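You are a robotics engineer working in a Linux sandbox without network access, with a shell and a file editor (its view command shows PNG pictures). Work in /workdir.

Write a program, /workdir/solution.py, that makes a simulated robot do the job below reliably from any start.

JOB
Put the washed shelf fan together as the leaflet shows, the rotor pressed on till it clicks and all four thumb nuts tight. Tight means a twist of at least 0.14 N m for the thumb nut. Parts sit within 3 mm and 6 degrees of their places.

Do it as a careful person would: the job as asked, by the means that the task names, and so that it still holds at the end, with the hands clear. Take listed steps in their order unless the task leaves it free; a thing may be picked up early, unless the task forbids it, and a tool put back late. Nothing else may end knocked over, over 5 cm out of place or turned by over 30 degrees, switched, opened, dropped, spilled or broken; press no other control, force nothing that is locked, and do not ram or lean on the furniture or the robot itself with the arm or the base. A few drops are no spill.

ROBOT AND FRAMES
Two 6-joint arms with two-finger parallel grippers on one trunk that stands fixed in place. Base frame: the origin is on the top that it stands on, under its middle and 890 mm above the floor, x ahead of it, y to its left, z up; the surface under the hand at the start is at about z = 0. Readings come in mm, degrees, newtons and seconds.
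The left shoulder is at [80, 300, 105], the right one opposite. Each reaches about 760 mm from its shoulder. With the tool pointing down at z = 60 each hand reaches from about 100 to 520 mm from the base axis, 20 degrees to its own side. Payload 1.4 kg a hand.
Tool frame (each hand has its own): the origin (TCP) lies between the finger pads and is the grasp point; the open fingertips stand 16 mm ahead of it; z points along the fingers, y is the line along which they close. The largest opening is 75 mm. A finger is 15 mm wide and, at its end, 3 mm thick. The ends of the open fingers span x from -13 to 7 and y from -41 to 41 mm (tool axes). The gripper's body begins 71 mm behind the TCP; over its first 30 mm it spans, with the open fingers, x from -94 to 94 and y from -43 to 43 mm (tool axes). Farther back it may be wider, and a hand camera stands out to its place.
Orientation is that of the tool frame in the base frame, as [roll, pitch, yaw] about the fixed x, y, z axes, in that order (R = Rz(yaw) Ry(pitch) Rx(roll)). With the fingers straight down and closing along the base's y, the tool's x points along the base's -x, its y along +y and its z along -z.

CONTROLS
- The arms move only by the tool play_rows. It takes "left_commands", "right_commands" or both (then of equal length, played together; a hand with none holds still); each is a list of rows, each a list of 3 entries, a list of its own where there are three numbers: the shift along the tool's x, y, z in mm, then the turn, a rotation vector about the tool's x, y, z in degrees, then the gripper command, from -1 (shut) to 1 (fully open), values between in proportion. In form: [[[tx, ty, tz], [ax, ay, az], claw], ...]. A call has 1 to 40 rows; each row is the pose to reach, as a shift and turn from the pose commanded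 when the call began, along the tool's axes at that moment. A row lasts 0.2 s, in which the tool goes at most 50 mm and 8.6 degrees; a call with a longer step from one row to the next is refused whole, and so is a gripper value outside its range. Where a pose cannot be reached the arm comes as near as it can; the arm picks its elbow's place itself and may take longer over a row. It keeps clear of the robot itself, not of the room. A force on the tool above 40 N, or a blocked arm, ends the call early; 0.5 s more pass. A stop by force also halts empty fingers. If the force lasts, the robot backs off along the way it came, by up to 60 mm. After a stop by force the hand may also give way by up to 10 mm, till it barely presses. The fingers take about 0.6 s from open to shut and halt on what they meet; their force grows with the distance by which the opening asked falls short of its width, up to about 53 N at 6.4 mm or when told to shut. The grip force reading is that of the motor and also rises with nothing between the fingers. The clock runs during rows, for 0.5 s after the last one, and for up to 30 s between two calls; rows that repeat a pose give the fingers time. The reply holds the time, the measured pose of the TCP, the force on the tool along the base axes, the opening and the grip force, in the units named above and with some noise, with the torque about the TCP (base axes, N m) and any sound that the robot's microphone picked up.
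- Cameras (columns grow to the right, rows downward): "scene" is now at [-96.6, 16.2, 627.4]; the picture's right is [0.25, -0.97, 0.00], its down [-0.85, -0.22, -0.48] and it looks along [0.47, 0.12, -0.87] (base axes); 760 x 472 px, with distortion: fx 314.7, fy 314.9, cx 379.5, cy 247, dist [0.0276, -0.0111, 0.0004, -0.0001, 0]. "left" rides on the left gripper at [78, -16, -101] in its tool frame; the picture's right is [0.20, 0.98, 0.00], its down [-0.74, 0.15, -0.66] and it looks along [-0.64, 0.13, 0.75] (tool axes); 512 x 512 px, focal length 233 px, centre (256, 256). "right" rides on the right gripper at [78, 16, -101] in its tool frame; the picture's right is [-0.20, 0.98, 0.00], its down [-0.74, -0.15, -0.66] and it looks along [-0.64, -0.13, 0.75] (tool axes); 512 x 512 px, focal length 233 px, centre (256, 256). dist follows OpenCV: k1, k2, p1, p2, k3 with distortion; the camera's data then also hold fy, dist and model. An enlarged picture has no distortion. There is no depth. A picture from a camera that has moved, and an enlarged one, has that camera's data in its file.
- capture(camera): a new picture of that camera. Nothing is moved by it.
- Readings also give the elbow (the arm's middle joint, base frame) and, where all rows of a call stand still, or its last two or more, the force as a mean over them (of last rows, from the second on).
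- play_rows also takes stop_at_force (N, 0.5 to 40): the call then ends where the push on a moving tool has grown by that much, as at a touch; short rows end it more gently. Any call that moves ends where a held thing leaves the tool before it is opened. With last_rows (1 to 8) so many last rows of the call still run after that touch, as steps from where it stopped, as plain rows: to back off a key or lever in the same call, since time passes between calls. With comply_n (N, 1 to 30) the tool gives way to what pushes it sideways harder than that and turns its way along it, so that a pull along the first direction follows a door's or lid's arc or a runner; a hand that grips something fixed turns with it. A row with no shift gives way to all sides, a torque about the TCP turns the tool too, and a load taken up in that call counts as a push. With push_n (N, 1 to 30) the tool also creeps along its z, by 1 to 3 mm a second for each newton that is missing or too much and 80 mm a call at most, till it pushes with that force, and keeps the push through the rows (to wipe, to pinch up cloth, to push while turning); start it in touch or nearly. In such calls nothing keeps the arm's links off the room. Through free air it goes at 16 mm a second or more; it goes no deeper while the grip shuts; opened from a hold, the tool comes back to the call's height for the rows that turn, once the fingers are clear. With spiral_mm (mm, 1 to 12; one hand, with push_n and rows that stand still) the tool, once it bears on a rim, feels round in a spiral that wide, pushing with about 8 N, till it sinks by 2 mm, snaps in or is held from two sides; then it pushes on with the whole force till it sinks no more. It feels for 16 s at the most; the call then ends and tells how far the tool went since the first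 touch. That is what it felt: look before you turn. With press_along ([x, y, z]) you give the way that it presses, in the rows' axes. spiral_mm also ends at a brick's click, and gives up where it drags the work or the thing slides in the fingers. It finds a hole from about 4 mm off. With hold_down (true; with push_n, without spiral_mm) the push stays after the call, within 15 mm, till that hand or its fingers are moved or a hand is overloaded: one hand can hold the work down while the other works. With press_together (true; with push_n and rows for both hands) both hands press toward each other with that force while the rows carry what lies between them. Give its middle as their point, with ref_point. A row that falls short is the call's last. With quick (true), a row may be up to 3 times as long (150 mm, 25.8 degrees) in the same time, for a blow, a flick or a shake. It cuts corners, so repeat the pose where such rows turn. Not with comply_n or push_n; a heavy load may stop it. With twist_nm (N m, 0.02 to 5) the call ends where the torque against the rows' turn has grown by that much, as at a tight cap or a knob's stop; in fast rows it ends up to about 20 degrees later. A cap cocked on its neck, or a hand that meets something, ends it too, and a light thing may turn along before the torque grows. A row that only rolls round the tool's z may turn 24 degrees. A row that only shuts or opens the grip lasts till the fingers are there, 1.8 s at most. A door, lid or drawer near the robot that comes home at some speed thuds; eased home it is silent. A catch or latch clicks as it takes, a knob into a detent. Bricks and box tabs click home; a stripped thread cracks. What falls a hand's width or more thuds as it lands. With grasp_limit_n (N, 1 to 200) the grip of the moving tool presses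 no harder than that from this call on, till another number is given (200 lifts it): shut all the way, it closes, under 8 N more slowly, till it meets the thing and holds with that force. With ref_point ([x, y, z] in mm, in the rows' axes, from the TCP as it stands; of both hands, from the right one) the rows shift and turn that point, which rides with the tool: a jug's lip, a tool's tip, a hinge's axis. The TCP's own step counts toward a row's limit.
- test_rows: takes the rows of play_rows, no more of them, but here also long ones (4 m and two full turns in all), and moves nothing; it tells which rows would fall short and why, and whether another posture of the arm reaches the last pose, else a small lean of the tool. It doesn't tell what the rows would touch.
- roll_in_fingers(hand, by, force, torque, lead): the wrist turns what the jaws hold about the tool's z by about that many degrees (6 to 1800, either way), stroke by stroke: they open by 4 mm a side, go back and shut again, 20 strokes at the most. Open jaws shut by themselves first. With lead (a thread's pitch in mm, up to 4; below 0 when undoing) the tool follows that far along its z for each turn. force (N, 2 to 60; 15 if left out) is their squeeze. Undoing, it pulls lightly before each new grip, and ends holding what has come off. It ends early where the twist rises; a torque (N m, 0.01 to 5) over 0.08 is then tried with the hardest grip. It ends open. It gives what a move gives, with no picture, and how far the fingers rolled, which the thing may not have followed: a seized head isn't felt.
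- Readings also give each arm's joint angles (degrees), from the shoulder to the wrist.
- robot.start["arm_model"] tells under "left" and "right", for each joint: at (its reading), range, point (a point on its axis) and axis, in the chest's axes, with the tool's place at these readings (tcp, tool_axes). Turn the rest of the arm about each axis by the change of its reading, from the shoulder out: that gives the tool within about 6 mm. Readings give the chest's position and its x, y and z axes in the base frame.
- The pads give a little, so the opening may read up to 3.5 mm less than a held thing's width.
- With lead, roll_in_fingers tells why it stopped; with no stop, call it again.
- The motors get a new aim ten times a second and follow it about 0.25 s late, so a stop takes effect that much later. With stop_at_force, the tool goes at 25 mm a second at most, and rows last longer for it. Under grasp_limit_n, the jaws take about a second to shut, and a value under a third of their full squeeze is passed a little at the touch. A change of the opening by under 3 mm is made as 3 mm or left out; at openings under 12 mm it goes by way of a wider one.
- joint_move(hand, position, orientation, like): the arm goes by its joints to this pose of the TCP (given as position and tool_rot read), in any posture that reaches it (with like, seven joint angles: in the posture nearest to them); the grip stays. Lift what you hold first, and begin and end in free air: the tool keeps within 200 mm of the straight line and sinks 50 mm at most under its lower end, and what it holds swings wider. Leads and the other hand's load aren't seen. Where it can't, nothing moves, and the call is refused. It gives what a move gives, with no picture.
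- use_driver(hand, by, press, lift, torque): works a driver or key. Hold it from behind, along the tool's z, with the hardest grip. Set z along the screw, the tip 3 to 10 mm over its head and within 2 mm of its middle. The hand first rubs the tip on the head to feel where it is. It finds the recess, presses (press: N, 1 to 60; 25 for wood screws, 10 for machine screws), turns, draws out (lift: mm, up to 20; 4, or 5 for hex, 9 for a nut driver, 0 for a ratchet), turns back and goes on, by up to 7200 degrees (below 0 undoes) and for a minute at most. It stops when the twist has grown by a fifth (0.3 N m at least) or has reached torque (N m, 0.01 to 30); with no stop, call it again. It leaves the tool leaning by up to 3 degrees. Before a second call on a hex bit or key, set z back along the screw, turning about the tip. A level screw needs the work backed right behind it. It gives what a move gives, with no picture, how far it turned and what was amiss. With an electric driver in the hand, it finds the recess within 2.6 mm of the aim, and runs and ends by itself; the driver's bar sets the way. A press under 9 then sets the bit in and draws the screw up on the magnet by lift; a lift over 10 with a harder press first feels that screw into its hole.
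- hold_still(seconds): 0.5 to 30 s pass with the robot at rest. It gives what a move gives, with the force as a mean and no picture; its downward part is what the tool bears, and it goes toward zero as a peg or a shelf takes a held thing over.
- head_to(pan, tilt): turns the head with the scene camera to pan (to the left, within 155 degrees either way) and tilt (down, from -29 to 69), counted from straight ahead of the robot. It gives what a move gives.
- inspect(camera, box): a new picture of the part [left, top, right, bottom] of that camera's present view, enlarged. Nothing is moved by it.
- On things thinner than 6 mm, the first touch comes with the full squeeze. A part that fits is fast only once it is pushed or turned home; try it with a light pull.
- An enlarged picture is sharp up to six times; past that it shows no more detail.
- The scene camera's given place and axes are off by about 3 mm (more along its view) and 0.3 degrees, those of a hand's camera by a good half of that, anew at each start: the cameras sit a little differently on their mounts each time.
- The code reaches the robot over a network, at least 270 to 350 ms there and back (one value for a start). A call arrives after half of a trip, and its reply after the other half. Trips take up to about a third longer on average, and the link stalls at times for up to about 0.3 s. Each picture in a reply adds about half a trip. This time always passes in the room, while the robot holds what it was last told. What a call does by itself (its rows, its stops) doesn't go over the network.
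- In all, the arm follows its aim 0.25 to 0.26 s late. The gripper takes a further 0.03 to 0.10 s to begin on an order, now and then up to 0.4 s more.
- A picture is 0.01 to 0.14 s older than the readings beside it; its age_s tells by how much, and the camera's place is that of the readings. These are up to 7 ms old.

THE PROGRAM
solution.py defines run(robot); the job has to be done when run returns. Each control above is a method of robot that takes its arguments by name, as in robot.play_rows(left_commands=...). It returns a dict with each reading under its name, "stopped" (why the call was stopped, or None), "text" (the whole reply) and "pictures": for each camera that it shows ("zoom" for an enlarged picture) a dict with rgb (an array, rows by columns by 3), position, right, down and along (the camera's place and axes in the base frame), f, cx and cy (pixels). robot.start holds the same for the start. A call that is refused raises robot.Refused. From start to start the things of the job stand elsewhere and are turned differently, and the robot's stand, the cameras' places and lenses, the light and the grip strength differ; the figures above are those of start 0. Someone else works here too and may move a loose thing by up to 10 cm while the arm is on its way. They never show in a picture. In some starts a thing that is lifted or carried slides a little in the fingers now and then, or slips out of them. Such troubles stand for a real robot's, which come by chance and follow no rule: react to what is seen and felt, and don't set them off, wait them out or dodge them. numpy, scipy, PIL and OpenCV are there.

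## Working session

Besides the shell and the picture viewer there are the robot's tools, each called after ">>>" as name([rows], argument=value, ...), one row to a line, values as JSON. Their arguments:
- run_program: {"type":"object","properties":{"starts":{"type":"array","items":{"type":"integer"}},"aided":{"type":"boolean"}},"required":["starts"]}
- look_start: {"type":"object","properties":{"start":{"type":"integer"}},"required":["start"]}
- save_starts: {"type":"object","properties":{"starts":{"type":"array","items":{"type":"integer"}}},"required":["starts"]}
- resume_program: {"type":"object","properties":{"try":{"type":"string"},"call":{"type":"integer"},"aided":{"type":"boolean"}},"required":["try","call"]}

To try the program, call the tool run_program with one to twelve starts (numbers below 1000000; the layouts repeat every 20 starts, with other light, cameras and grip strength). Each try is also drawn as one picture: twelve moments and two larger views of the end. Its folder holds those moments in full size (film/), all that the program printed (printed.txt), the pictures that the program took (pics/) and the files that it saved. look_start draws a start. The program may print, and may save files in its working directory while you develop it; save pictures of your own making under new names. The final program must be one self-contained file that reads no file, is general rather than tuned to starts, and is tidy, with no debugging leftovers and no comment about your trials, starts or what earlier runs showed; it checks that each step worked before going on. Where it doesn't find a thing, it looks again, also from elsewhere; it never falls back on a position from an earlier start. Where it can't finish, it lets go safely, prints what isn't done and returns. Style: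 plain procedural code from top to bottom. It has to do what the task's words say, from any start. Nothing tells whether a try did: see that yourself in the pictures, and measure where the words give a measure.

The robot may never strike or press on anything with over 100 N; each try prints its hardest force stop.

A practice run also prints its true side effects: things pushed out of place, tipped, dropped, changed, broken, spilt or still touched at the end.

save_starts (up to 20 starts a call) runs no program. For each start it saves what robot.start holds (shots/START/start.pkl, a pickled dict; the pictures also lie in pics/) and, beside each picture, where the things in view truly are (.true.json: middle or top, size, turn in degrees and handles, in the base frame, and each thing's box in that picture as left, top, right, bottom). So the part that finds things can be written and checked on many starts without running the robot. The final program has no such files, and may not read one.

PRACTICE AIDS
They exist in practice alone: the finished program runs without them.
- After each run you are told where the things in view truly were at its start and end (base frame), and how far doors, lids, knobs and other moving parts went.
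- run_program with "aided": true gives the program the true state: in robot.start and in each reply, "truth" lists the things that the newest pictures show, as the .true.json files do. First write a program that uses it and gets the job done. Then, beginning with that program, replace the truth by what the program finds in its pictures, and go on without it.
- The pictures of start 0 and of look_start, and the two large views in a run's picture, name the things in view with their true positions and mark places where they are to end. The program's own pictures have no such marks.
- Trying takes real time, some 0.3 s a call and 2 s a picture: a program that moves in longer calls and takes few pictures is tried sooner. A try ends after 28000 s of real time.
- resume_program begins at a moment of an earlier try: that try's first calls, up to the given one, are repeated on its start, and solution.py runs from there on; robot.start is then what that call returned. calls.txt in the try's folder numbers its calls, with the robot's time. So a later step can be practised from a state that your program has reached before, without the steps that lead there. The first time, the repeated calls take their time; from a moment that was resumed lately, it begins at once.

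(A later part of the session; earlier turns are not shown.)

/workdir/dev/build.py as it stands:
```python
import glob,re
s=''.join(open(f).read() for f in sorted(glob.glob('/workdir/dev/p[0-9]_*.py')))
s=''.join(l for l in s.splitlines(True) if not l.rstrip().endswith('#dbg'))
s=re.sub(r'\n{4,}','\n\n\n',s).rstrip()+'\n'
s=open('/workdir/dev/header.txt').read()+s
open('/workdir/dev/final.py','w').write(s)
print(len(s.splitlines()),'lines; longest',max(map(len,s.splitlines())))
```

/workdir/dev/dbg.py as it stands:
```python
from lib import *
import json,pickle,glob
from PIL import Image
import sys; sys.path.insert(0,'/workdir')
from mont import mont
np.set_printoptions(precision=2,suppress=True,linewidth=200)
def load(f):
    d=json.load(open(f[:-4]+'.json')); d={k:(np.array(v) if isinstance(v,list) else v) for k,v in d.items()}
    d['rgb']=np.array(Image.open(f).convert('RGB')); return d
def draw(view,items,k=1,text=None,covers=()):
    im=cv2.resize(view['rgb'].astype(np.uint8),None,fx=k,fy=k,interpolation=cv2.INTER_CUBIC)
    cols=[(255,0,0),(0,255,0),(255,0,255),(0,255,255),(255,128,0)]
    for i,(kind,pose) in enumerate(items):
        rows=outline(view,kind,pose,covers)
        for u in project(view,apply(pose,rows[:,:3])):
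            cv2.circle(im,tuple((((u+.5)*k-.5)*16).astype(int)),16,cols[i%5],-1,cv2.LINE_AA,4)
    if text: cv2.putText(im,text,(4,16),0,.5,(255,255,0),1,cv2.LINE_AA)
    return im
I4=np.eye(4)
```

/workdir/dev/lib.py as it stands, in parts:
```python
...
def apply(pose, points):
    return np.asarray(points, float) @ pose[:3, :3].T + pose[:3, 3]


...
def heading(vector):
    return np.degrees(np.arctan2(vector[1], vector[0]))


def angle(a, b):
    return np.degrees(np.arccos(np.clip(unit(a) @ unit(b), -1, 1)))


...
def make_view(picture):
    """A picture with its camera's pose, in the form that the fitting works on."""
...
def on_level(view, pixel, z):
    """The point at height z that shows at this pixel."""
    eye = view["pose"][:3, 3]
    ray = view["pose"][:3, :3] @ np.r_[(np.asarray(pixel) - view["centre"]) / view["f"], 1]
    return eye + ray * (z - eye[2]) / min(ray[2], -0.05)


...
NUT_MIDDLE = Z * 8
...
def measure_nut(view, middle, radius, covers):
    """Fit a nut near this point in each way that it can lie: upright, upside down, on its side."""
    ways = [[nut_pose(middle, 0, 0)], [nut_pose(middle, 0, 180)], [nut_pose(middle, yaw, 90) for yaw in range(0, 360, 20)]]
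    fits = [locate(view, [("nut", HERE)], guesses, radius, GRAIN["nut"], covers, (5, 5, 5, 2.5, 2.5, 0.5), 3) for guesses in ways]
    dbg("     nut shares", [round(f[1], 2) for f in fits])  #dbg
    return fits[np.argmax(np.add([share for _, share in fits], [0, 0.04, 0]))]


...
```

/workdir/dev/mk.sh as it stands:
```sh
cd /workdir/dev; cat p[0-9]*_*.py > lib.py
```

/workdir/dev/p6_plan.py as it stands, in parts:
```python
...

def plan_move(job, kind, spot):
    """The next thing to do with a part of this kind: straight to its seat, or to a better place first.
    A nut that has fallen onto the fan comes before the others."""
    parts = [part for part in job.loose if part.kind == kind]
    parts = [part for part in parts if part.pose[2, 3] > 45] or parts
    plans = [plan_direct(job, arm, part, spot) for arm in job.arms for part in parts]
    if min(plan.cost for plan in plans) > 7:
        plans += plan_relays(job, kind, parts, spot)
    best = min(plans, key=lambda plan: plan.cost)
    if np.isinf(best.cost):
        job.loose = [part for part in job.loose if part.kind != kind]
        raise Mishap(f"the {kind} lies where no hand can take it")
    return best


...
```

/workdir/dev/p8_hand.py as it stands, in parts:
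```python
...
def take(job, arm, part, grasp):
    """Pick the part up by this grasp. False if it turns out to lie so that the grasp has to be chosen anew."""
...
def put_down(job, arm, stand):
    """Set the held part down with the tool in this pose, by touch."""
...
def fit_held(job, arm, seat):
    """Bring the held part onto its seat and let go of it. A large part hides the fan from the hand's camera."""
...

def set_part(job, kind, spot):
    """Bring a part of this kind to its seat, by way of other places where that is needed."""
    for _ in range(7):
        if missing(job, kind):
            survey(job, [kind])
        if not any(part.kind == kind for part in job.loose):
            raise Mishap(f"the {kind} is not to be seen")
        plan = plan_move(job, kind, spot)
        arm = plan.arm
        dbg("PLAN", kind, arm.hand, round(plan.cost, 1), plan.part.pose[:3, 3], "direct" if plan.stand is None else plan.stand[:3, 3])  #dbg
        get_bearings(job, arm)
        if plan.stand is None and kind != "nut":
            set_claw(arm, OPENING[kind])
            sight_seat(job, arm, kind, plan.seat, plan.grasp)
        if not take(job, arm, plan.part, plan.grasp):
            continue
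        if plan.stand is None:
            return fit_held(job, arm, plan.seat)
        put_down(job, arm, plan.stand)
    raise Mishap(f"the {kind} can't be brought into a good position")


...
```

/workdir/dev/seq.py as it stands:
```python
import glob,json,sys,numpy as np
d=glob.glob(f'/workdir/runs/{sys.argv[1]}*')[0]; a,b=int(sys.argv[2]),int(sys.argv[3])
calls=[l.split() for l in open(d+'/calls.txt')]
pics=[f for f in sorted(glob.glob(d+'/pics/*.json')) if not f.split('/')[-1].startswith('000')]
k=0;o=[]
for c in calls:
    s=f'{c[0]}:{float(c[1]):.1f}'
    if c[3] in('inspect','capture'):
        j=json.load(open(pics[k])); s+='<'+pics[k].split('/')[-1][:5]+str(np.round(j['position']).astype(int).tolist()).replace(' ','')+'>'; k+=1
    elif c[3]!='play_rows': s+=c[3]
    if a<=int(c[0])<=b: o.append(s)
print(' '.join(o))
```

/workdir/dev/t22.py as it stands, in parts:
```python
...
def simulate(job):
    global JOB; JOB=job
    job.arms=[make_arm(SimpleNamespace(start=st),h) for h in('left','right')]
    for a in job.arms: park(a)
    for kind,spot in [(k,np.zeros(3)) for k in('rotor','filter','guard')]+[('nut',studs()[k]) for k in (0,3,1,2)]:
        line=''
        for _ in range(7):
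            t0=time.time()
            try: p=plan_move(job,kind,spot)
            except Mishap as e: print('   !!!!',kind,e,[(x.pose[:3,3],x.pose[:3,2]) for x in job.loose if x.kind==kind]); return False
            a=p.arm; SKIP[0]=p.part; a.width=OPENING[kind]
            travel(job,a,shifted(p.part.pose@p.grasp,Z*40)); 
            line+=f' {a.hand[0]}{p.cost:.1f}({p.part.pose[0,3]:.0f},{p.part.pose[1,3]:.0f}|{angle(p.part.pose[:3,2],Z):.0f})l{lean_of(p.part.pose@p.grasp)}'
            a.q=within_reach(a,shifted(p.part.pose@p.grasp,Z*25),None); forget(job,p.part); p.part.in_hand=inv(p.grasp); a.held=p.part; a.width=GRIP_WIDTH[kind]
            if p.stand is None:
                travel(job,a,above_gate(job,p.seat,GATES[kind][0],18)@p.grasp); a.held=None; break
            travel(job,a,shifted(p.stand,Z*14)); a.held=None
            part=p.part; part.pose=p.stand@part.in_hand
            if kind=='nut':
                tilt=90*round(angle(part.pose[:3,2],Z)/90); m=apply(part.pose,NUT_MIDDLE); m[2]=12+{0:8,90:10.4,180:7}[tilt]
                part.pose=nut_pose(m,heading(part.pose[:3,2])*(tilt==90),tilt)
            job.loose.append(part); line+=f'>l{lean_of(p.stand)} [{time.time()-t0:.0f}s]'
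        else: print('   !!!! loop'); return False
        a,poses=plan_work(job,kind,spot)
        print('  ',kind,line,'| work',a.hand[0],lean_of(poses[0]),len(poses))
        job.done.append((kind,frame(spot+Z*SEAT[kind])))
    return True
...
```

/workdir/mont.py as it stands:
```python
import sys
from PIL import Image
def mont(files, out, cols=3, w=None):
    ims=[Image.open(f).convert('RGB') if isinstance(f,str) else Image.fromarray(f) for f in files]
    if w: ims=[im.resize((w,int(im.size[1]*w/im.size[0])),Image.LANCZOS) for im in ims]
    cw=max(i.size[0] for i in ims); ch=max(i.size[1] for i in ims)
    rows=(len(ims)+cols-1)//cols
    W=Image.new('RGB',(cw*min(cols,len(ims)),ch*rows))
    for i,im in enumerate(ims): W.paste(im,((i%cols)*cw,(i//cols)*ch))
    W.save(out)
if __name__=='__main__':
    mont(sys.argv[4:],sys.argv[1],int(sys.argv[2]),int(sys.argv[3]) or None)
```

View /workdir/pics/m.png

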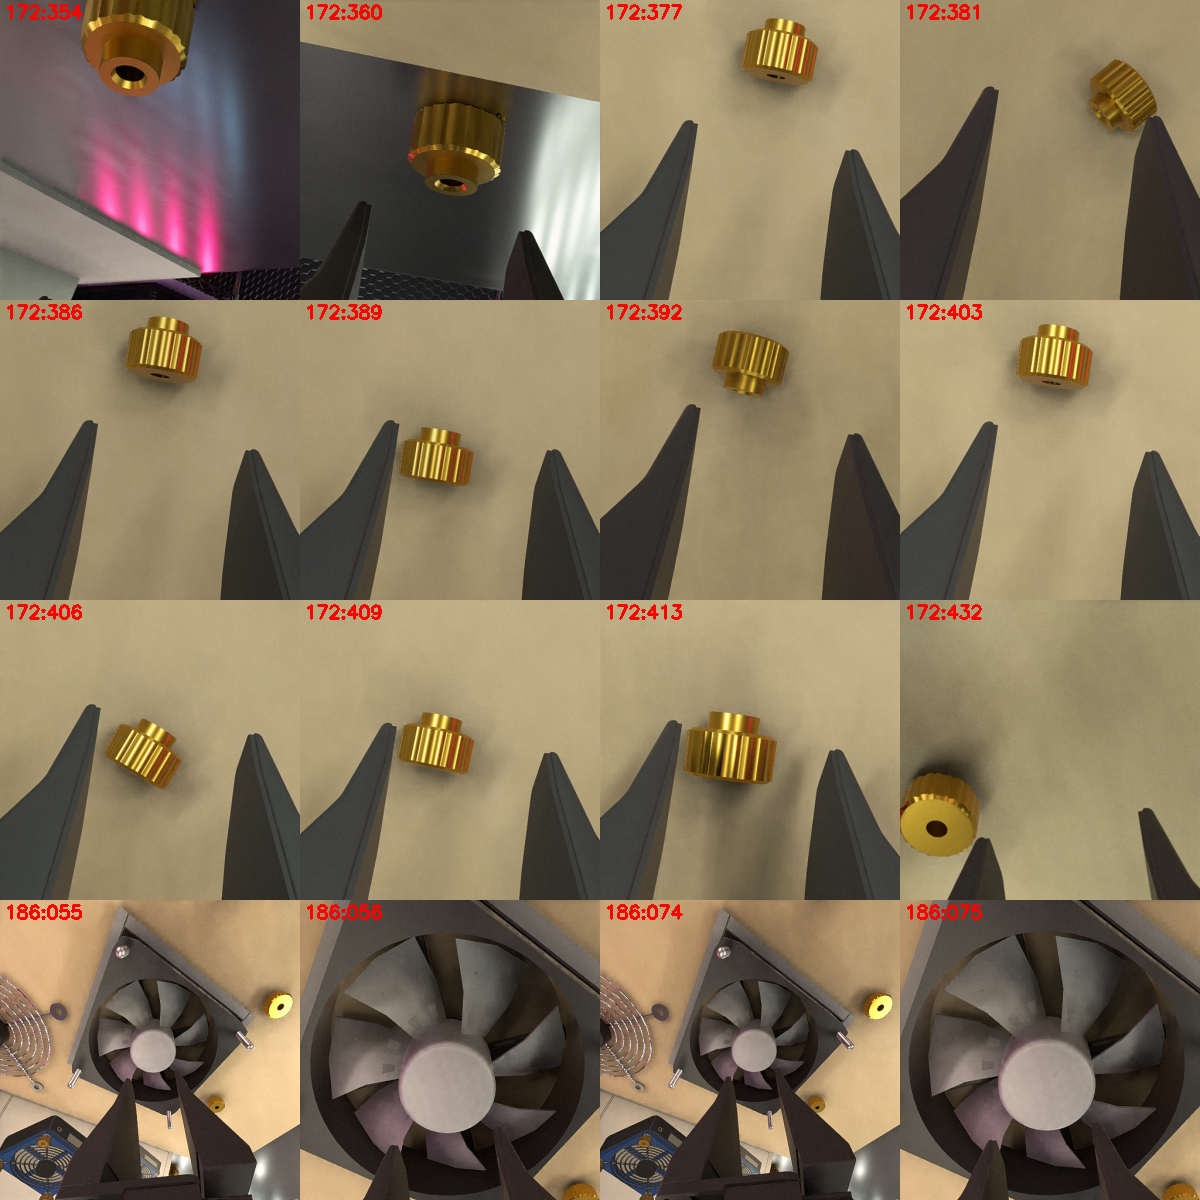

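```bash
cd /workdir/dev; cat > t43.py <<'E'
import json,sys,numpy as np,cv2
from PIL import Image
from lib import *
from dbg import draw
np.set_printoptions(precision=1,suppress=True,linewidth=200)
def load(f):
    j=json.load(open(f+'.json')); j['rgb']=cv2.imread(f+'.png')[...,::-1].copy(); return make_view(j)
tiles=[]
px={'377':(782-600,52),'381':(1123-900,95),'386':(164,350-300),'389':(437-300,458-300),'392':(750-600,362-300),'403':(1055-900,357-300),'406':(144,753-600),'409':(437-300,743-600),'413':(731-600,748-600)}
for n,p in px.items():
    v=load(f'/workdir/runs/033_start172/pics/{n}_zoom')
    pix=np.array(p)/300*v['size']
    guess=on_level(v,v['centre']*0+v['size']/2,22)
    for label,m in (('at',on_level(v,pix,22)),('mid',guess)):
        pose,share=measure_nut(v,m,24,[])
        print(n,label,m,'->',apply(pose,NUT_MIDDLE),'tilt %.0f yaw %.0f'%(angle(pose[:3,2],Z),heading(pose[:3,2])),'%.2f'%share)
    tiles.append(cv2.resize(draw(v,[('nut',pose)],text=f'{n} {share:.2f}'),(400,400),interpolation=cv2.INTER_AREA))
Image.fromarray(np.vstack([np.hstack(tiles[k:k+3]) for k in (0,3,6)])).save('/workdir/pics/m.png')
E
python t43.py
```

```text
377 at [270.9  33.6  22. ] -> [270.   33.9  23.8] tilt 84 yaw -156 0.86
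377 mid [242.1  24.1  22. ] -> [268.3  33.5  25.5] tilt 178 yaw -28 0.60
381 at [275.7  39.7  22. ] -> [277.7  41.   24.3] tilt 93 yaw -154 0.84
381 mid [302.4  51.2  22. ] -> [277.7  41.1  24.4] tilt 93 yaw -154 0.84
386 at [270.2  33.7  22. ] -> [269.6  33.5  23.4] tilt 84 yaw -156 0.85
386 mid [244.1  20.4  22. ] -> [267.2  32.8  28.1] tilt 178 yaw -24 0.58
389 at [271.6  35.5  22. ] -> [271.4  36.   27.5] tilt 94 yaw -155 0.98
389 mid [275.9  33.6  22. ] -> [271.4  36.   27.4] tilt 94 yaw -155 0.98
392 at [271.9  39.3  22. ] -> [272.1  39.2  19.8] tilt 87 yaw -155 0.81
392 mid [291.8  55.2  22. ] -> [272.1  39.2  19.8] tilt 87 yaw -155 0.82
403 at [270.2  33.4  22. ] -> [269.3  33.3  25.1] tilt 89 yaw -155 0.81
403 mid [246.8  19.7  22. ] -> [266.7  32.7  30.4] tilt 177 yaw -27 0.61
406 at [270.6  37.4  22. ] -> [270.8  37.8  25.6] tilt 93 yaw -154 0.97
406 mid [272.6  37.2  22. ] -> [270.8  37.8  25.6] tilt 93 yaw -154 0.95
409 at [270.4  34.7  22. ] -> [269.6  34.7  25.7] tilt 87 yaw -155 0.82
409 mid [271.1  30.3  22. ] -> [269.6  34.7  25.7] tilt 87 yaw -156 0.82
413 at [271.8  35.7  22. ] -> [271.4  36.   27.4] tilt 94 yaw -154 0.99
413 mid [273.9  31.5  22. ] -> [271.4  36.   26.9] tilt 94 yaw -155 0.98
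```

```bash
cd /workdir/dev; python - <<'E'
s=open('p6_plan.py').read()
old='''def plan_move(job, kind, spot):
    """The next thing to do with a part of this kind: straight to its seat, or to a better place first.
    A nut that has fallen onto the fan comes before the others."""
'''
new='''def plan_move(job, kind, spot, looker):
    """The next thing to do with a part of this kind: straight to its seat, or to a better place first.
    A nut that has fallen onto the fan comes before the others. The arm that has just measured the
    part (looker) is preferred, since the other arm would see it a little elsewhere."""
'''
assert old in s; s=s.replace(old,new)
old='''    best = min(plans, key=lambda plan: plan.cost)
'''
assert s.count(old)==1; s=s.replace(old,'''    best = min(plans, key=lambda plan: plan.cost - 4 * (plan.arm is looker))
''')
open('p6_plan.py','w').write(s)
s=open('p8_hand.py').read()
i=s.index('def set_part'); print(s[i:i+1200])
E
```

```text
def set_part(job, kind, spot):
    """Bring a part of this kind to its seat, by way of other places where that is needed."""
    for _ in range(7):
        if missing(job, kind):
            survey(job, [kind])
        if not any(part.kind == kind for part in job.loose):
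            raise Mishap(f"the {kind} is not to be seen")
        plan = plan_move(job, kind, spot)
        arm = plan.arm
        dbg("PLAN", kind, arm.hand, round(plan.cost, 1), plan.part.pose[:3, 3], "direct" if plan.stand is None else plan.stand[:3, 3])  #dbg
        get_bearings(job, arm)
        if plan.stand is None and kind != "nut":
            set_claw(arm, OPENING[kind])
            sight_seat(job, arm, kind, plan.seat, plan.grasp)
        if not take(job, arm, plan.part, plan.grasp):
            continue
        if plan.stand is None:
            return fit_held(job, arm, plan.seat)
        put_down(job, arm, plan.stand)
    raise Mishap(f"the {kind} can't be brought into a good position")


def seen_height(job, arm, kind, spot):
    """How high a part sits on the fan, as the hand's camera sees it; None if it isn't there or sits askew."""
    place = frame(spot + Z * (SEAT[kind] + (3 if kind == "nut" el
```

```bash
cd /workdir/dev; python - <<'E'
s=open('p8_hand.py').read()
old='''where that is needed."""
    for _ in range(7):
'''
assert old in s; s=s.replace(old,'''where that is needed."""
    looker = None
    for _ in range(7):
''')
s=s.replace("plan = plan_move(job, kind, spot)\n","plan = plan_move(job, kind, spot, looker)\n")
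old='''        if not take(job, arm, plan.part, plan.grasp):
            continue
        if plan.stand is None:
            return fit_held(job, arm, plan.seat)
        put_down(job, arm, plan.stand)
'''
new='''        if not take(job, arm, plan.part, plan.grasp):
            looker = arm
        elif plan.stand is None:
            return fit_held(job, arm, plan.seat)
        else:
            put_down(job, arm, plan.stand)
            looker = None
'''
assert old in s; s=s.replace(old,new)
open('p8_hand.py','w').write(s)
E
sed -i 's/plan_move(job,kind,spot)/plan_move(job,kind,spot,None)/' t22.py
sh mk.sh; python build.py; diff ../solution.py final.py; python t22.py 12 | cut -c1-160; cp final.py ../solution.py; cp final.py old/final_034.py
```

```text
1643 lines; longest 130
964c964
< def plan_move(job, kind, spot):
---
> def plan_move(job, kind, spot, looker):
966c966,967
<     A nut that has fallen onto the fan comes before the others."""
---
>     A nut that has fallen onto the fan comes before the others. The arm that has just measured the
>     part (looker) is preferred, since the other arm would see it a little elsewhere."""
972c973
<     best = min(plans, key=lambda plan: plan.cost)
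---
>     best = min(plans, key=lambda plan: plan.cost - 4 * (plan.arm is looker))
1470a1472
>     looker = None
1476c1478
<         plan = plan_move(job, kind, spot)
---
>         plan = plan_move(job, kind, spot, looker)
1483,1484c1485,1486
<             continue
<         if plan.stand is None:
---
>             looker = arm
>         elif plan.stand is None:
1486c1488,1490
<         put_down(job, arm, plan.stand)
---
>         else:
>             put_down(job, arm, plan.stand)
>             looker = None
12
   rotor  r0.4(237,103|0)l6 | work r 0 1
   filter  r1.6(211,-379|0)l0 | work r 0 1
   guard  r0.1(401,-363|0)l6 | work r 0 1
   nut  r0.0(202,-59|0)l0 | work r 0 41
   nut  r0.3(200,-9|0)l6 | work r 6 41
   nut  r0.2(338,38|1)l6 | work r 0 41
   nut  l27.2(542,102|179)l48>l30 [2s] l4.5(250,67|90)l36>l48 [2s] r0.1(311,-0|0)l6 | work r 0 41
```

>>> run_program(starts=[192,206,201,196,202,193,184,185,187,189,195,198])

```text
start 192: the program ran to its end; ended at 898 s after 410 calls; force stops 0; side effects: none; picture: runs/034_start192/film.png
truly, at the start (base frame, mm): dust filter middle [212.0, -380.0, 18.0], turned 129.0 degrees; wire guard middle [401.0, -363.0, 20.0], turned -129.0 degrees; seven-vane rotor middle [237.0, 103.0, 27.0], turned 20.0 degrees; thumb nut middle [539.0, 102.0, 8.0], turned -170.0 degrees; thumb nut middle [199.0, -10.0, 20.0], turned -30.0 degrees; thumb nut middle [336.0, 38.0, 20.0], turned -14.0 degrees; thumb nut middle [201.0, -59.0, 20.0], turned -93.0 degrees; misting bottle trigger middle [269.0, 358.0, 184.0], turned to -0.0 degrees (shut 0.0, open 20.0); misting bottle middle [239.0, 363.0, 114.0], turned 170.0 degrees; fan housing middle [340.0, -130.0, 44.0], turned -90.0 degrees; fan work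 board middle [340.0, -130.0, 12.0], turned -90.0 degrees; fan leaflet middle [597.0, -200.0, 133.0], turned -90.0 degrees
truly, at the end (base frame, mm): dust filter middle [341.0, -131.0, 55.0], turned 89.0 degrees; wire guard middle [341.0, -131.0, 69.0], turned -91.0 degrees; thumb nut middle [392.0, -183.0, 71.0], turned 10.0 degrees; thumb nut middle [393.0, -78.0, 71.0], turned -117.0 degrees; thumb nut middle [288.0, -77.0, 71.0], turned -77.0 degrees; thumb nut middle [287.0, -182.0, 71.0], turned 176.0 degrees; misting bottle trigger middle [269.0, 358.0, 184.0], turned to -0.0 degrees (shut 0.0, open 20.0); misting bottle middle [239.0, 363.0, 114.0], turned 170.0 degrees; fan housing middle [340.0, -130.0, 44.0], turned -91.0 degrees; fan work board middle [340.0, -130.0, 12.0], turned -90.0 degrees; fan leaflet middle [597.0, -200.0, 133.0], turned -90.0 degrees
truly, parts that move: misting bottle trigger turns from 0 (shut) to 20 (open) degrees: -0 at the start, -0 to -0 on the way, -0 at the end
Trouble with the nut: stopped in row 25 (left hand): the held thing left the tool; the commanded pose is now the measured one.
The fan is put together.

start 206: the program ran to its end; ended at 930 s after 405 calls; force stops 0; side effects: none; picture: runs/034_start206/film.png
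truly, at the start (base frame, mm): dust filter middle [246.0, -230.0, 18.0], turned -52.0 degrees; wire guard middle [416.0, -175.0, 20.0], turned 178.0 degrees; seven-vane rotor middle [191.0, 165.0, 27.0], turned -110.0 degrees; thumb nut middle [222.0, -49.0, 20.0], turned 31.0 degrees; thumb nut middle [563.0, 154.0, 10.0], turned -15.0 degrees; thumb nut middle [254.0, 49.0, 20.0], turned -174.0 degrees; thumb nut middle [371.0, 85.0, 20.0], turned 75.0 degrees; misting bottle middle [239.0, 463.0, 114.0], turned 170.0 degrees; fan leaflet middle [597.0, -100.0, 133.0], turned -90.0 degrees; fan housing middle [340.0, -30.0, 44.0], turned -90.0 degrees; fan work board middle [340.0, -30.0, 12.0], turned -90.0 degrees
truly, at the end (base frame, mm): dust filter middle [340.0, -31.0, 55.0], turned -1.0 degrees; wire guard middle [339.0, -31.0, 69.0], turned 179.0 degrees; thumb nut middle [287.0, -82.0, 71.0], turned -71.0 degrees; thumb nut middle [392.0, -83.0, 71.0], turned 139.0 degrees; thumb nut middle [288.0, 23.0, 71.0], turned 83.0 degrees; thumb nut middle [393.0, 22.0, 71.0], turned 2.0 degrees; misting bottle trigger middle [269.0, 458.0, 184.0], turned to -0.0 degrees (shut 0.0, open 20.0); misting bottle middle [239.0, 463.0, 114.0], turned 170.0 degrees
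truly, parts that move: misting bottle trigger turns from 0 (shut) to 20 (open) degrees: -0 at the start, -0 to -0 on the way, -0 at the end
Trouble with the nut: the nut isn't between the fingers.
The fan is put together.

start 201: the program ran to its end; ended at 906 s after 400 calls; force stops 0; side effects: none; picture: runs/034_start201/film.png
truly, at the start (base frame, mm): dust filter middle [219.0, -383.0, 18.0], turned 34.0 degrees; wire guard middle [422.0, -310.0, 20.0], turned -95.0 degrees; seven-vane rotor middle [325.0, 138.0, 25.0], turned -172.0 degrees; thumb nut middle [493.0, 85.0, 20.0], turned 104.0 degrees; thumb nut middle [196.0, -77.0, 20.0], turned -117.0 degrees; thumb nut middle [164.0, 9.0, 10.0], turned -90.0 degrees; thumb nut middle [464.0, -36.0, 20.0], turned -81.0 degrees; misting bottle trigger middle [269.0, 358.0, 184.0], turned to -0.0 degrees (shut 0.0, open 20.0); misting bottle middle [239.0, 363.0, 114.0], turned 170.0 degrees; fan housing middle [340.0, -130.0, 44.0], turned -90.0 degrees; fan work board middle [340.0, -130.0, 12.0], turned -90.0 degrees; fan leaflet middle [597.0, -200.0, 133.0], turned -90.0 degrees
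truly, at the end (base frame, mm): dust filter middle [341.0, -130.0, 55.0], turned 89.0 degrees; wire guard middle [341.0, -130.0, 69.0], turned -91.0 degrees; seven-vane rotor middle [340.0, -130.0, 32.0], turned 93.0 degrees; thumb nut middle [288.0, -77.0, 71.0], turned 22.0 degrees; thumb nut middle [287.0, -182.0, 71.0], turned 154.0 degrees; thumb nut middle [392.0, -183.0, 71.0], turned -53.0 degrees; thumb nut middle [393.0, -78.0, 71.0], turned -160.0 degrees; misting bottle trigger middle [269.0, 358.0, 184.0], turned to -0.0 degrees (shut 0.0, open 20.0); misting bottle middle [239.0, 363.0, 114.0], turned 170.0 degrees; fan housing middle [340.0, -130.0, 44.0], turned -91.0 degrees; fan leaflet middle [597.0, -200.0, 133.0], turned -90.0 degrees; fan work board middle [340.0, -130.0, 12.0], turned -90.0 degrees
truly, parts that move: misting bottle trigger turns from 0 (shut) to 20 (open) degrees: -0 at the start, -0 to -0 on the way, -0 at the end
Trouble with the nut: the nut isn't where it was.
The fan is put together.

start 196: the program ran to its end; ended at 899 s after 396 calls; force stops 0; side effects: none; picture: runs/034_start196/film.png
truly, at the start (base frame, mm): dust filter middle [232.0, -185.0, 18.0], turned -165.0 degrees; wire guard middle [422.0, -210.0, 20.0], turned -95.0 degrees; seven-vane rotor middle [280.0, 195.0, 27.0], turned 139.0 degrees; thumb nut middle [249.0, 21.0, 20.0], turned -159.0 degrees; thumb nut middle [186.0, 63.0, 20.0], turned 70.0 degrees; thumb nut middle [245.0, -50.0, 20.0], turned 175.0 degrees; thumb nut middle [518.0, 187.0, 10.0], turned -86.0 degrees; misting bottle middle [239.0, 463.0, 114.0], turned 170.0 degrees; fan leaflet middle [597.0, -100.0, 133.0], turned -90.0 degrees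; fan housing middle [340.0, -30.0, 44.0], turned -90.0 degrees; fan work board middle [340.0, -30.0, 12.0], turned -90.0 degrees
truly, at the end (base frame, mm): dust filter middle [340.0, -31.0, 55.0], turned 179.0 degrees; wire guard middle [340.0, -30.0, 69.0], turned -91.0 degrees; seven-vane rotor middle [340.0, -30.0, 32.0], turned 117.0 degrees; thumb nut middle [393.0, 22.0, 71.0], turned 102.0 degrees; thumb nut middle [287.0, -82.0, 71.0], turned -18.0 degrees; thumb nut middle [288.0, 23.0, 71.0], turned 116.0 degrees; thumb nut middle [392.0, -83.0, 71.0], turned 10.0 degrees; misting bottle trigger middle [269.0, 458.0, 184.0], turned to -0.0 degrees (shut 0.0, open 20.0); misting bottle middle [239.0, 463.0, 114.0], turned 170.0 degrees
truly, parts that move: misting bottle trigger turns from 0 (shut) to 20 (open) degrees: -0 at the start, -0 to -0 on the way, -0 at the end
The fan is put together.

start 202: the program ran to its end; ended at 886 s after 399 calls; force stops 0; side effects: none; picture: runs/034_start202/film.png
truly, at the start (base frame, mm): dust filter middle [224.0, -198.0, 18.0], turned 145.0 degrees; wire guard middle [422.0, -210.0, 20.0], turned -95.0 degrees; seven-vane rotor middle [294.0, 224.0, 27.0], turned 148.0 degrees; thumb nut middle [533.0, 180.0, 8.0], turned 46.0 degrees; thumb nut middle [206.0, 69.0, 20.0], turned 142.0 degrees; thumb nut middle [420.0, 260.0, 8.0], turned -15.0 degrees; thumb nut middle [397.0, 160.0, 20.0], turned -45.0 degrees; misting bottle middle [239.0, 463.0, 114.0], turned 170.0 degrees; fan leaflet middle [597.0, -100.0, 133.0], turned -90.0 degrees; fan housing middle [340.0, -30.0, 44.0], turned -90.0 degrees; fan work board middle [340.0, -30.0, 12.0], turned -90.0 degrees
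truly, at the end (base frame, mm): dust filter middle [339.0, -31.0, 55.0], turned 179.0 degrees; wire guard middle [341.0, -30.0, 69.0], turned -91.0 degrees; seven-vane rotor middle [340.0, -30.0, 32.0], turned 117.0 degrees; thumb nut middle [288.0, 23.0, 71.0], turned -59.0 degrees; thumb nut middle [287.0, -82.0, 71.0], turned 57.0 degrees; thumb nut middle [392.0, -83.0, 71.0], turned -163.0 degrees; thumb nut middle [393.0, 22.0, 71.0], turned -116.0 degrees; misting bottle trigger middle [269.0, 458.0, 184.0], turned to -0.0 degrees (shut 0.0, open 20.0); misting bottle middle [239.0, 463.0, 114.0], turned 170.0 degrees
truly, parts that move: misting bottle trigger turns from 0 (shut) to 20 (open) degrees: -0 at the start, -0 to -0 on the way, -0 at the end
Trouble with the nut: the nut isn't where it was.
The fan is put together.

start 193: the program ran to its end; ended at 755 s after 343 calls; force stops 0; side effects: none; picture: runs/034_start193/film.png
truly, at the start (base frame, mm): dust filter middle [198.0, -160.0, 18.0], turned 81.0 degrees; wire guard middle [407.0, -385.0, 19.0], turned 5.0 degrees; seven-vane rotor middle [212.0, 114.0, 27.0], turned -115.0 degrees; thumb nut middle [181.0, -65.0, 20.0], turned 13.0 degrees; thumb nut middle [231.0, -57.0, 20.0], turned -98.0 degrees; thumb nut middle [451.0, -157.0, 20.0], turned -69.0 degrees; thumb nut middle [363.0, -1.0, 20.0], turned -67.0 degrees; misting bottle trigger middle [269.0, 358.0, 184.0], turned to -0.0 degrees (shut 0.0, open 20.0); misting bottle middle [239.0, 363.0, 114.0], turned 170.0 degrees; fan housing middle [340.0, -130.0, 44.0], turned -90.0 degrees; fan work board middle [340.0, -130.0, 12.0], turned -90.0 degrees; fan leaflet middle [597.0, -200.0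, 133.0], turned -90.0 degrees
truly, at the end (base frame, mm): dust filter middle [339.0, -130.0, 55.0], turned -1.0 degrees; wire guard middle [339.0, -130.0, 69.0], turned 89.0 degrees; thumb nut middle [287.0, -182.0, 71.0], turned -78.0 degrees; thumb nut middle [393.0, -78.0, 71.0], turned 179.0 degrees; thumb nut middle [392.0, -183.0, 71.0], turned -175.0 degrees; thumb nut middle [288.0, -77.0, 71.0], turned -126.0 degrees; misting bottle trigger middle [269.0, 358.0, 184.0], turned to -0.0 degrees (shut 0.0, open 20.0); misting bottle middle [239.0, 363.0, 114.0], turned 170.0 degrees; fan housing middle [340.0, -130.0, 44.0], turned -91.0 degrees; fan leaflet middle [597.0, -200.0, 133.0], turned -90.0 degrees; fan work board middle [340.0, -130.0, 12.0], turned -90.0 degrees
truly, parts that move: misting bottle trigger turns from 0 (shut) to 20 (open) degrees: -0 at the start, -0 to -0 on the way, -0 at the end
Trouble with the nut: the nut isn't where it was.
The fan is put together.

start 184: the program ran to its end; ended at 901 s after 403 calls; force stops 0; side effects: none; picture: runs/034_start184/film.png
truly, at the start (base frame, mm): dust filter middle [194.0, -132.0, 18.0], turned -27.0 degrees; wire guard middle [422.0, -110.0, 20.0], turned -95.0 degrees; seven-vane rotor middle [171.0, 186.0, 25.0], turned -78.0 degrees; thumb nut middle [359.0, 188.0, 20.0], turned 78.0 degrees; thumb nut middle [203.0, 70.0, 20.0], turned 154.0 degrees; thumb nut middle [408.0, 189.0, 20.0], turned 16.0 degrees; thumb nut middle [457.0, 119.0, 20.0], turned -32.0 degrees; fan housing middle [340.0, 70.0, 44.0], turned -90.0 degrees; fan work board middle [340.0, 70.0, 12.0], turned -90.0 degrees; misting bottle trigger middle [269.0, 558.0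, 184.0], turned to -0.0 degrees (shut 0.0, open 20.0); misting bottle middle [239.0, 563.0, 114.0], turned 170.0 degrees; fan leaflet middle [597.0, 0.0, 133.0], turned -90.0 degrees
truly, at the end (base frame, mm): dust filter middle [339.0, 70.0, 55.0], turned -1.0 degrees; wire guard middle [339.0, 69.0, 69.0], turned -91.0 degrees; thumb nut middle [393.0, 122.0, 71.0], turned 11.0 degrees; thumb nut middle [288.0, 123.0, 71.0], turned 129.0 degrees; thumb nut middle [287.0, 18.0, 71.0], turned -82.0 degrees; thumb nut middle [392.0, 17.0, 71.0], turned -103.0 degrees; misting bottle trigger middle [269.0, 558.0, 184.0], turned to -0.0 degrees (shut 0.0, open 20.0); fan housing middle [340.0, 70.0, 44.0], turned -91.0 degrees; misting bottle middle [239.0, 563.0, 114.0], turned 170.0 degrees; fan work board middle [340.0, 70.0, 12.0], turned -90.0 degrees
truly, parts that move: misting bottle trigger turns from 0 (shut) to 20 (open) degrees: -0 at the start, -0 to -0 on the way, -0 at the end
Trouble with the rotor: the rotor can't be brought into a good position.
The fan is put together.

start 185: the program ran to its end; ended at 916 s after 413 calls; force stops 0; side effects: none; picture: runs/034_start185/film.png
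truly, at the start (base frame, mm): dust filter middle [187.0, -233.0, 18.0], turned -7.0 degrees; wire guard middle [391.0, -260.0, 20.0], turned 169.0 degrees; seven-vane rotor middle [191.0, 109.0, 27.0], turned 123.0 degrees; thumb nut middle [450.0, 174.0, 20.0], turned -148.0 degrees; thumb nut middle [400.0, 227.0, 20.0], turned 93.0 degrees; thumb nut middle [241.0, -12.0, 20.0], turned 74.0 degrees; thumb nut middle [450.0, 1.0, 20.0], turned 154.0 degrees; misting bottle middle [239.0, 463.0, 114.0], turned 170.0 degrees; fan leaflet middle [597.0, -100.0, 133.0], turned -90.0 degrees; fan housing middle [340.0, -30.0, 44.0], turned -90.0 degrees; fan work board middle [340.0, -30.0, 12.0], turned -90.0 degrees
truly, at the end (base frame, mm): dust filter middle [339.0, -31.0, 55.0], turned -91.0 degrees; wire guard middle [340.0, -30.0, 69.0], turned 179.0 degrees; thumb nut middle [393.0, 22.0, 71.0], turned 130.0 degrees; thumb nut middle [287.0, -82.0, 71.0], turned -9.0 degrees; thumb nut middle [288.0, 23.0, 71.0], turned -84.0 degrees; thumb nut middle [392.0, -83.0, 71.0], turned 72.0 degrees; misting bottle trigger middle [269.0, 458.0, 184.0], turned to -0.0 degrees (shut 0.0, open 20.0); misting bottle middle [239.0, 463.0, 114.0], turned 170.0 degrees
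truly, parts that move: misting bottle trigger turns from 0 (shut) to 20 (open) degrees: -0 at the start, -0 to -0 on the way, -0 at the end
Trouble with the nut: the nut isn't between the fingers.
The fan is put together.

start 187: the program ran to its end; ended at 882 s after 392 calls; force stops 0; side effects: none; picture: runs/034_start187/film.png
truly, at the start (base frame, mm): dust filter middle [213.0, -200.0, 18.0], turned 108.0 degrees; wire guard middle [382.0, -244.0, 20.0], turned 105.0 degrees; seven-vane rotor middle [283.0, 196.0, 27.0], turned 97.0 degrees; thumb nut middle [194.0, 157.0, 20.0], turned -5.0 degrees; thumb nut middle [254.0, 0.0, 20.0], turned 59.0 degrees; thumb nut middle [472.0, -81.0, 20.0], turned -23.0 degrees; thumb nut middle [429.0, 150.0, 20.0], turned 152.0 degrees; misting bottle middle [239.0, 463.0, 114.0], turned 170.0 degrees; fan leaflet middle [597.0, -100.0, 133.0], turned -90.0 degrees; fan housing middle [340.0, -30.0, 44.0], turned -90.0 degrees; fan work board middle [340.0, -30.0, 12.0], turned -90.0 degrees
truly, at the end (base frame, mm): dust filter middle [340.0, -29.0, 55.0], turned -1.0 degrees; wire guard middle [340.0, -29.0, 69.0], turned 179.0 degrees; seven-vane rotor middle [340.0, -30.0, 32.0], turned 80.0 degrees; thumb nut middle [288.0, 23.0, 71.0], turned -124.0 degrees; thumb nut middle [392.0, -83.0, 71.0], turned -9.0 degrees; thumb nut middle [393.0, 22.0, 71.0], turned -57.0 degrees; thumb nut middle [287.0, -82.0, 71.0], turned 64.0 degrees; misting bottle trigger middle [269.0, 458.0, 184.0], turned to -0.0 degrees (shut 0.0, open 20.0); misting bottle middle [239.0, 463.0, 114.0], turned 170.0 degrees
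truly, parts that move: misting bottle trigger turns from 0 (shut) to 20 (open) degrees: -0 at the start, -0 to -0 on the way, -0 at the end
The fan is put together.

start 189: the program ran to its end; ended at 829 s after 372 calls; force stops 0; side effects: none; picture: runs/034_start189/film.png
truly, at the start (base frame, mm): dust filter middle [204.0, -109.0, 18.0], turned 119.0 degrees; wire guard middle [383.0, -140.0, 20.0], turned -23.0 degrees; seven-vane rotor middle [204.0, 141.0, 27.0], turned -101.0 degrees; thumb nut middle [376.0, 187.0, 20.0], turned -109.0 degrees; thumb nut middle [457.0, 9.0, 20.0], turned -167.0 degrees; thumb nut middle [382.0, 305.0, 20.0], turned -47.0 degrees; thumb nut middle [297.0, 263.0, 20.0], turned 39.0 degrees; fan housing middle [340.0, 70.0, 44.0], turned -90.0 degrees; fan work board middle [340.0, 70.0, 12.0], turned -90.0 degrees; misting bottle trigger middle [269.0, 558.0, 184.0], turned to -0.0 degrees (shut 0.0, open 20.0); misting bottle middle [239.0, 563.0, 114.0], turned 170.0 degrees; fan leaflet middle [597.0, 0.0, 133.0], turned -90.0 degrees
truly, at the end (base frame, mm): dust filter middle [339.0, 70.0, 55.0], turned 179.0 degrees; wire guard middle [339.0, 69.0, 69.0], turned -1.0 degrees; thumb nut middle [393.0, 122.0, 71.0], turned -179.0 degrees; thumb nut middle [392.0, 17.0, 71.0], turned 137.0 degrees; thumb nut middle [287.0, 18.0, 71.0], turned -147.0 degrees; thumb nut middle [288.0, 123.0, 71.0], turned -31.0 degrees; misting bottle trigger middle [269.0, 558.0, 184.0], turned to -0.0 degrees (shut 0.0, open 20.0); misting bottle middle [239.0, 563.0, 114.0], turned 170.0 degrees; fan housing middle [340.0, 70.0, 44.0], turned -91.0 degrees; fan work board middle [340.0, 70.0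, 12.0], turned -90.0 degrees
truly, parts that move: misting bottle trigger turns from 0 (shut) to 20 (open) degrees: -0 at the start, -0 to -0 on the way, -0 at the end
Trouble with the rotor: the rotor isn't where it was.
The fan is put together.

start 195: the program ran to its end; ended at 792 s after 346 calls; force stops 0; side effects: none; picture: runs/034_start195/film.png
truly, at the start (base frame, mm): dust filter middle [228.0, -215.0, 18.0], turned -22.0 degrees; wire guard middle [408.0, -227.0, 20.0], turned -104.0 degrees; seven-vane rotor middle [227.0, 206.0, 27.0], turned -50.0 degrees; thumb nut middle [225.0, 40.0, 20.0], turned -60.0 degrees; thumb nut middle [237.0, -13.0, 20.0], turned -167.0 degrees; thumb nut middle [365.0, 221.0, 20.0], turned 145.0 degrees; thumb nut middle [290.0, 95.0, 20.0], turned -122.0 degrees; misting bottle middle [239.0, 463.0, 114.0], turned 170.0 degrees; fan leaflet middle [597.0, -100.0, 133.0], turned -90.0 degrees; fan housing middle [340.0, -30.0, 44.0], turned -90.0 degrees; fan work board middle [340.0, -30.0, 12.0], turned -90.0 degrees
truly, at the end (base frame, mm): dust filter middle [340.0, -30.0, 55.0], turned -91.0 degrees; wire guard middle [341.0, -30.0, 69.0], turned -91.0 degrees; thumb nut middle [287.0, -82.0, 71.0], turned -124.0 degrees; thumb nut middle [392.0, -83.0, 71.0], turned 62.0 degrees; thumb nut middle [393.0, 22.0, 71.0], turned 65.0 degrees; thumb nut middle [288.0, 23.0, 71.0], turned -178.0 degrees; misting bottle trigger middle [269.0, 458.0, 184.0], turned to -0.0 degrees (shut 0.0, open 20.0); misting bottle middle [239.0, 463.0, 114.0], turned 170.0 degrees
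truly, parts that move: misting bottle trigger turns from 0 (shut) to 20 (open) degrees: -0 at the start, -0 to -0 on the way, -0 at the end
The fan is put together.

start 198: the program ran to its end; ended at 826 s after 366 calls; force stops 0; side effects: none; picture: runs/034_start198/film.png
truly, at the start (base frame, mm): dust filter middle [174.0, -89.0, 17.0], turned 92.0 degrees; wire guard middle [216.0, -331.0, 20.0], turned 117.0 degrees; seven-vane rotor middle [288.0, 137.0, 26.0], turned -71.0 degrees; thumb nut middle [486.0, 119.0, 20.0], turned 143.0 degrees; thumb nut middle [430.0, 128.0, 20.0], turned -134.0 degrees; thumb nut middle [306.0, -219.0, 20.0], turned 78.0 degrees; thumb nut middle [458.0, -107.0, 20.0], turned 126.0 degrees; misting bottle trigger middle [269.0, 358.0, 184.0], turned to -0.0 degrees (shut 0.0, open 20.0); misting bottle middle [239.0, 363.0, 114.0], turned 170.0 degrees; fan housing middle [340.0, -130.0, 44.0], turned -90.0 degrees; fan work board middle [340.0, -130.0, 12.0], turned -90.0 degrees; fan leaflet middle [597.0, -200.0, 133.0], turned -90.0 degrees
truly, at the end (base frame, mm): dust filter middle [340.0, -130.0, 55.0], turned -1.0 degrees; wire guard middle [340.0, -130.0, 69.0], turned -91.0 degrees; seven-vane rotor middle [340.0, -130.0, 32.0], turned 174.0 degrees; thumb nut middle [288.0, -77.0, 71.0], turned 50.0 degrees; thumb nut middle [393.0, -78.0, 71.0], turned 146.0 degrees; thumb nut middle [392.0, -183.0, 71.0], turned 8.0 degrees; thumb nut middle [287.0, -182.0, 71.0], turned 96.0 degrees; misting bottle trigger middle [269.0, 358.0, 184.0], turned to -0.0 degrees (shut 0.0, open 20.0); misting bottle middle [239.0, 363.0, 114.0], turned 170.0 degrees; fan housing middle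 [340.0, -130.0, 44.0], turned -91.0 degrees; fan leaflet middle [597.0, -200.0, 133.0], turned -90.0 degrees; fan work board middle [340.0, -130.0, 12.0], turned -90.0 degrees
truly, parts that move: misting bottle trigger turns from 0 (shut) to 20 (open) degrees: -0 at the start, -0 to -0 on the way, -0 at the end
The fan is put together.
```

```bash
cd /workdir/runs; python ../dev/seq.py 034_start184 12 120; echo; python ../dev/seq.py 034_start185 120 413 | sed 's/\([0-9]*\):\([0-9]*\)\.[0-9]/\1:\2/g'
```

```text
12:18.7<014_z[-91,0,631]> 13:19.8<015_z[-91,0,631]> 14:24.6 15:25.0<018_z[249,131,215]> 16:30.1 17:30.5<022_z[304,5,218]> 18:32.4 19:32.8<024_z[303,8,207]> 20:40.2 21:40.5<027_z[128,267,166]> 22:43.2 23:49.0 24:49.3<031_z[276,32,217]> 25:51.2 26:51.6<033_z[274,30,206]> 27:58.0 28:58.4<036_z[111,246,164]> 29:61.1 30:67.0 31:67.3<040_z[274,29,219]> 32:69.2 33:69.6<042_z[273,28,203]> 34:73.5 35:73.9<045_z[42,170,152]> 36:76.5 37:79.7 38:80.0<049_z[272,31,216]> 39:81.9 40:82.3<051_z[273,28,204]> 41:86.0 42:86.4<054_z[56,157,155]> 43:89.1 44:92.4 45:92.7<058_z[276,31,217]> 46:94.6 47:95.0<060_z[273,28,202]> 48:98.7 49:99.0<063_z[58,159,157]> 50:101.8 51:105.0 52:105.4<067_z[275,29,217]> 53:107.3 54:107.7<069_z[274,30,202]> 55:111.6 56:111.9<072_z[56,159,153]> 57:114.6 58:117.8 59:118.1<076_z[274,31,219]> 60:120.0 61:120.3<078_z[274,29,202]> 62:124.1 63:124.5<081_z[56,161,155]> 64:127.1 65:128.3 66:130.2 67:133.1 68:133.4<087_z[259,101,205]> 69:134.1<088_z[259,102,205]> 70:139.1 71:144.0 72:144.3<092_z[263,0,214]> 73:147.0 74:147.3<094_z[251,-9,174]> 75:149.2 76:149.6<096_z[255,3,170]> 77:153.5 78:153.9<099_z[68,88,140]> 79:156.3 80:157.5 81:157.9<102_z[78,102,125]> 82:159.6 83:161.1 84:163.2 85:163.6<107_z[82,102,133]> 86:167.8 87:168.2<109_z[258,0,180]> 88:169.9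 89:171.2 90:172.4 91:174.5 92:175.7 93:177.0 94:178.3 95:180.3 96:182.0 97:183.4 98:184.7 99:186.2 100:188.0 101:193.6 102:197.9 103:198.2<128_z[256,95,206]> 104:199.0<129_z[256,95,206]> 105:201.3 106:202.6 107:204.3 108:206.0 109:207.6 110:209.3 111:210.9 112:212.6 113:214.3 114:215.9 115:219.3 116:219.6<143_z[240,42,219]> 117:221.3 118:221.6<145_z[238,46,210]> 119:225.6 120:226.0<147_z[86,-111,178]>

120:198<148_z[251,46,216]> 121:203 122:204<150_z[308,252,162]> 123:206 124:207<152_z[305,239,136]> 125:209 126:210 127:211 128:213 129:215 130:215<159_z[306,241,143]> 131:220 132:220<161_z[235,8,204]> 133:222 134:223<164_z[237,5,198]> 135:223<165_z[237,5,198]> 136:225 137:226 138:228 139:229 140:230 141:232 142:235 143:237 144:240 145:242 146:243 147:245 148:246 149:247 150:249 151:251 152:256 153:262 154:262<187_z[348,-131,217]> 155:264<188_z[348,-131,217]> 156:266 157:267 158:270 159:272 160:275 161:279 162:283 163:287 164:290 165:294 166:298 167:302 168:306 169:309 170:313 171:317 172:320 173:324 174:328 175:332 176:335 177:339 178:343 179:347 180:350 181:354 182:356 183:358 184:361 185:363 186:364 187:366 188:370 189:371<228_z[349,-143,217]> 190:372<229_z[349,-143,217]> 191:374 192:377 193:379 194:381 195:384 196:386 197:388 198:391 199:393 200:396 201:398 202:400 203:403 204:405 205:407 206:410 207:411 208:414 209:414<250_z[298,-170,214]> 210:415<251_z[298,-170,214]> 211:421 212:425 213:425<254_z[357,196,161]> 214:428 215:428<256_z[356,189,136]> 216:431 217:432 218:433 219:435 220:437 221:437<263_z[355,187,143]> 222:441 223:441<265_z[316,90,205]> 224:444 225:444<267_z[318,87,194]> 226:445<268_z[318,87,194]> 227:446 228:448 229:449 230:450 231:452 232:455 233:456 234:457 235:459 236:460 237:461 238:463 239:467 240:468<283_z[308,-19,210]> 241:469<284_z[308,-19,210]> 242:471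 243:472 244:475 245:477 246:480 247:483 248:486 249:489 250:492 251:495 252:498 253:501 254:503 255:507 256:509 257:512 258:515 259:518 260:521 261:524 262:527 263:530 264:533 265:536 266:539 267:542 268:545 269:548 270:551 271:554 272:557 273:560 274:563 275:566 276:569 277:572 278:575 279:578 280:581 281:584 282:587 283:588 284:590 285:591<332_z[298,50,204]> 286:592<333_z[298,50,204]> 287:597 288:603 289:604<337_z[310,-70,163]> 290:606 291:608 292:609 293:609<341_z[314,-74,138]> 294:611 295:613 296:614 297:615 298:617 299:618<347_z[314,-74,147]> 300:623 301:624<349_z[236,-54,212]> 302:626 303:626<351_z[233,-53,204]> 304:627<352_z[233,-53,204]> 305:629 306:630 307:631 308:633 309:635 310:636 311:637 312:639 313:640 314:642 315:643 316:648 317:654 318:654<367_z[246,-57,221]> 319:656<368_z[246,-57,221]> 320:658 321:659 322:662 323:664 324:668 325:672 326:675 327:679 328:683 329:687 330:691 331:694 332:698 333:702 334:705 335:709 336:713 337:717 338:720 339:724 340:728 341:732 342:736 343:739 344:743 345:747 346:749 347:751 348:753 349:753<401_z[206,1,219]> 350:755<402_z[206,1,219]> 351:760 352:765 353:766<405_z[377,-88,144]> 354:768 355:770 356:771 357:771<409_z[387,-89,124]> 358:773 359:775 360:776 361:777 362:779 363:780<415_z[384,-88,130]> 364:784 365:784<417_z[293,-132,195]> 366:786 367:787<420_z[292,-127,184]> 368:788<421_z[292,-127,184]> 369:789 370:790 371:792 372:794 373:795 374:796 375:798 376:799 377:801 378:806 379:806<432_z[446,-160,209]> 380:808<433_z[446,-160,209]> 381:810 382:812 383:814 384:818 385:822 386:826 387:830 388:834 389:838 390:842 391:846 392:850 393:853 394:857 395:861 396:865 397:869 398:872 399:876 400:880 401:884 402:888 403:892 404:896 405:899 406:902 407:903 408:906 409:906<464_z[387,-180,204]> 410:907<465_z[387,-180,204]> 411:909 412:911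 413:916
```

```bash
cd /workdir/runs; python - <<'E'
import cv2,numpy as np
def L(s,n):
    im=cv2.resize(cv2.imread(f'034_start{s}/pics/{n}_zoom.png'),(300,300),interpolation=cv2.INTER_AREA); cv2.putText(im,f'{s}:{n}',(4,18),0,0.6,(0,0,255),2); return im
rows=[[L(184,n) for n in ('027','036','045','054')],[L(184,n) for n in ('063','072','081','099')],[L(184,'102'),L(184,'107'),L(185,'188'),L(185,'229')]]
cv2.imwrite('/workdir/pics/m.png',np.vstack([np.hstack(r) for r in rows]))
E
```

```text
(no output)
```

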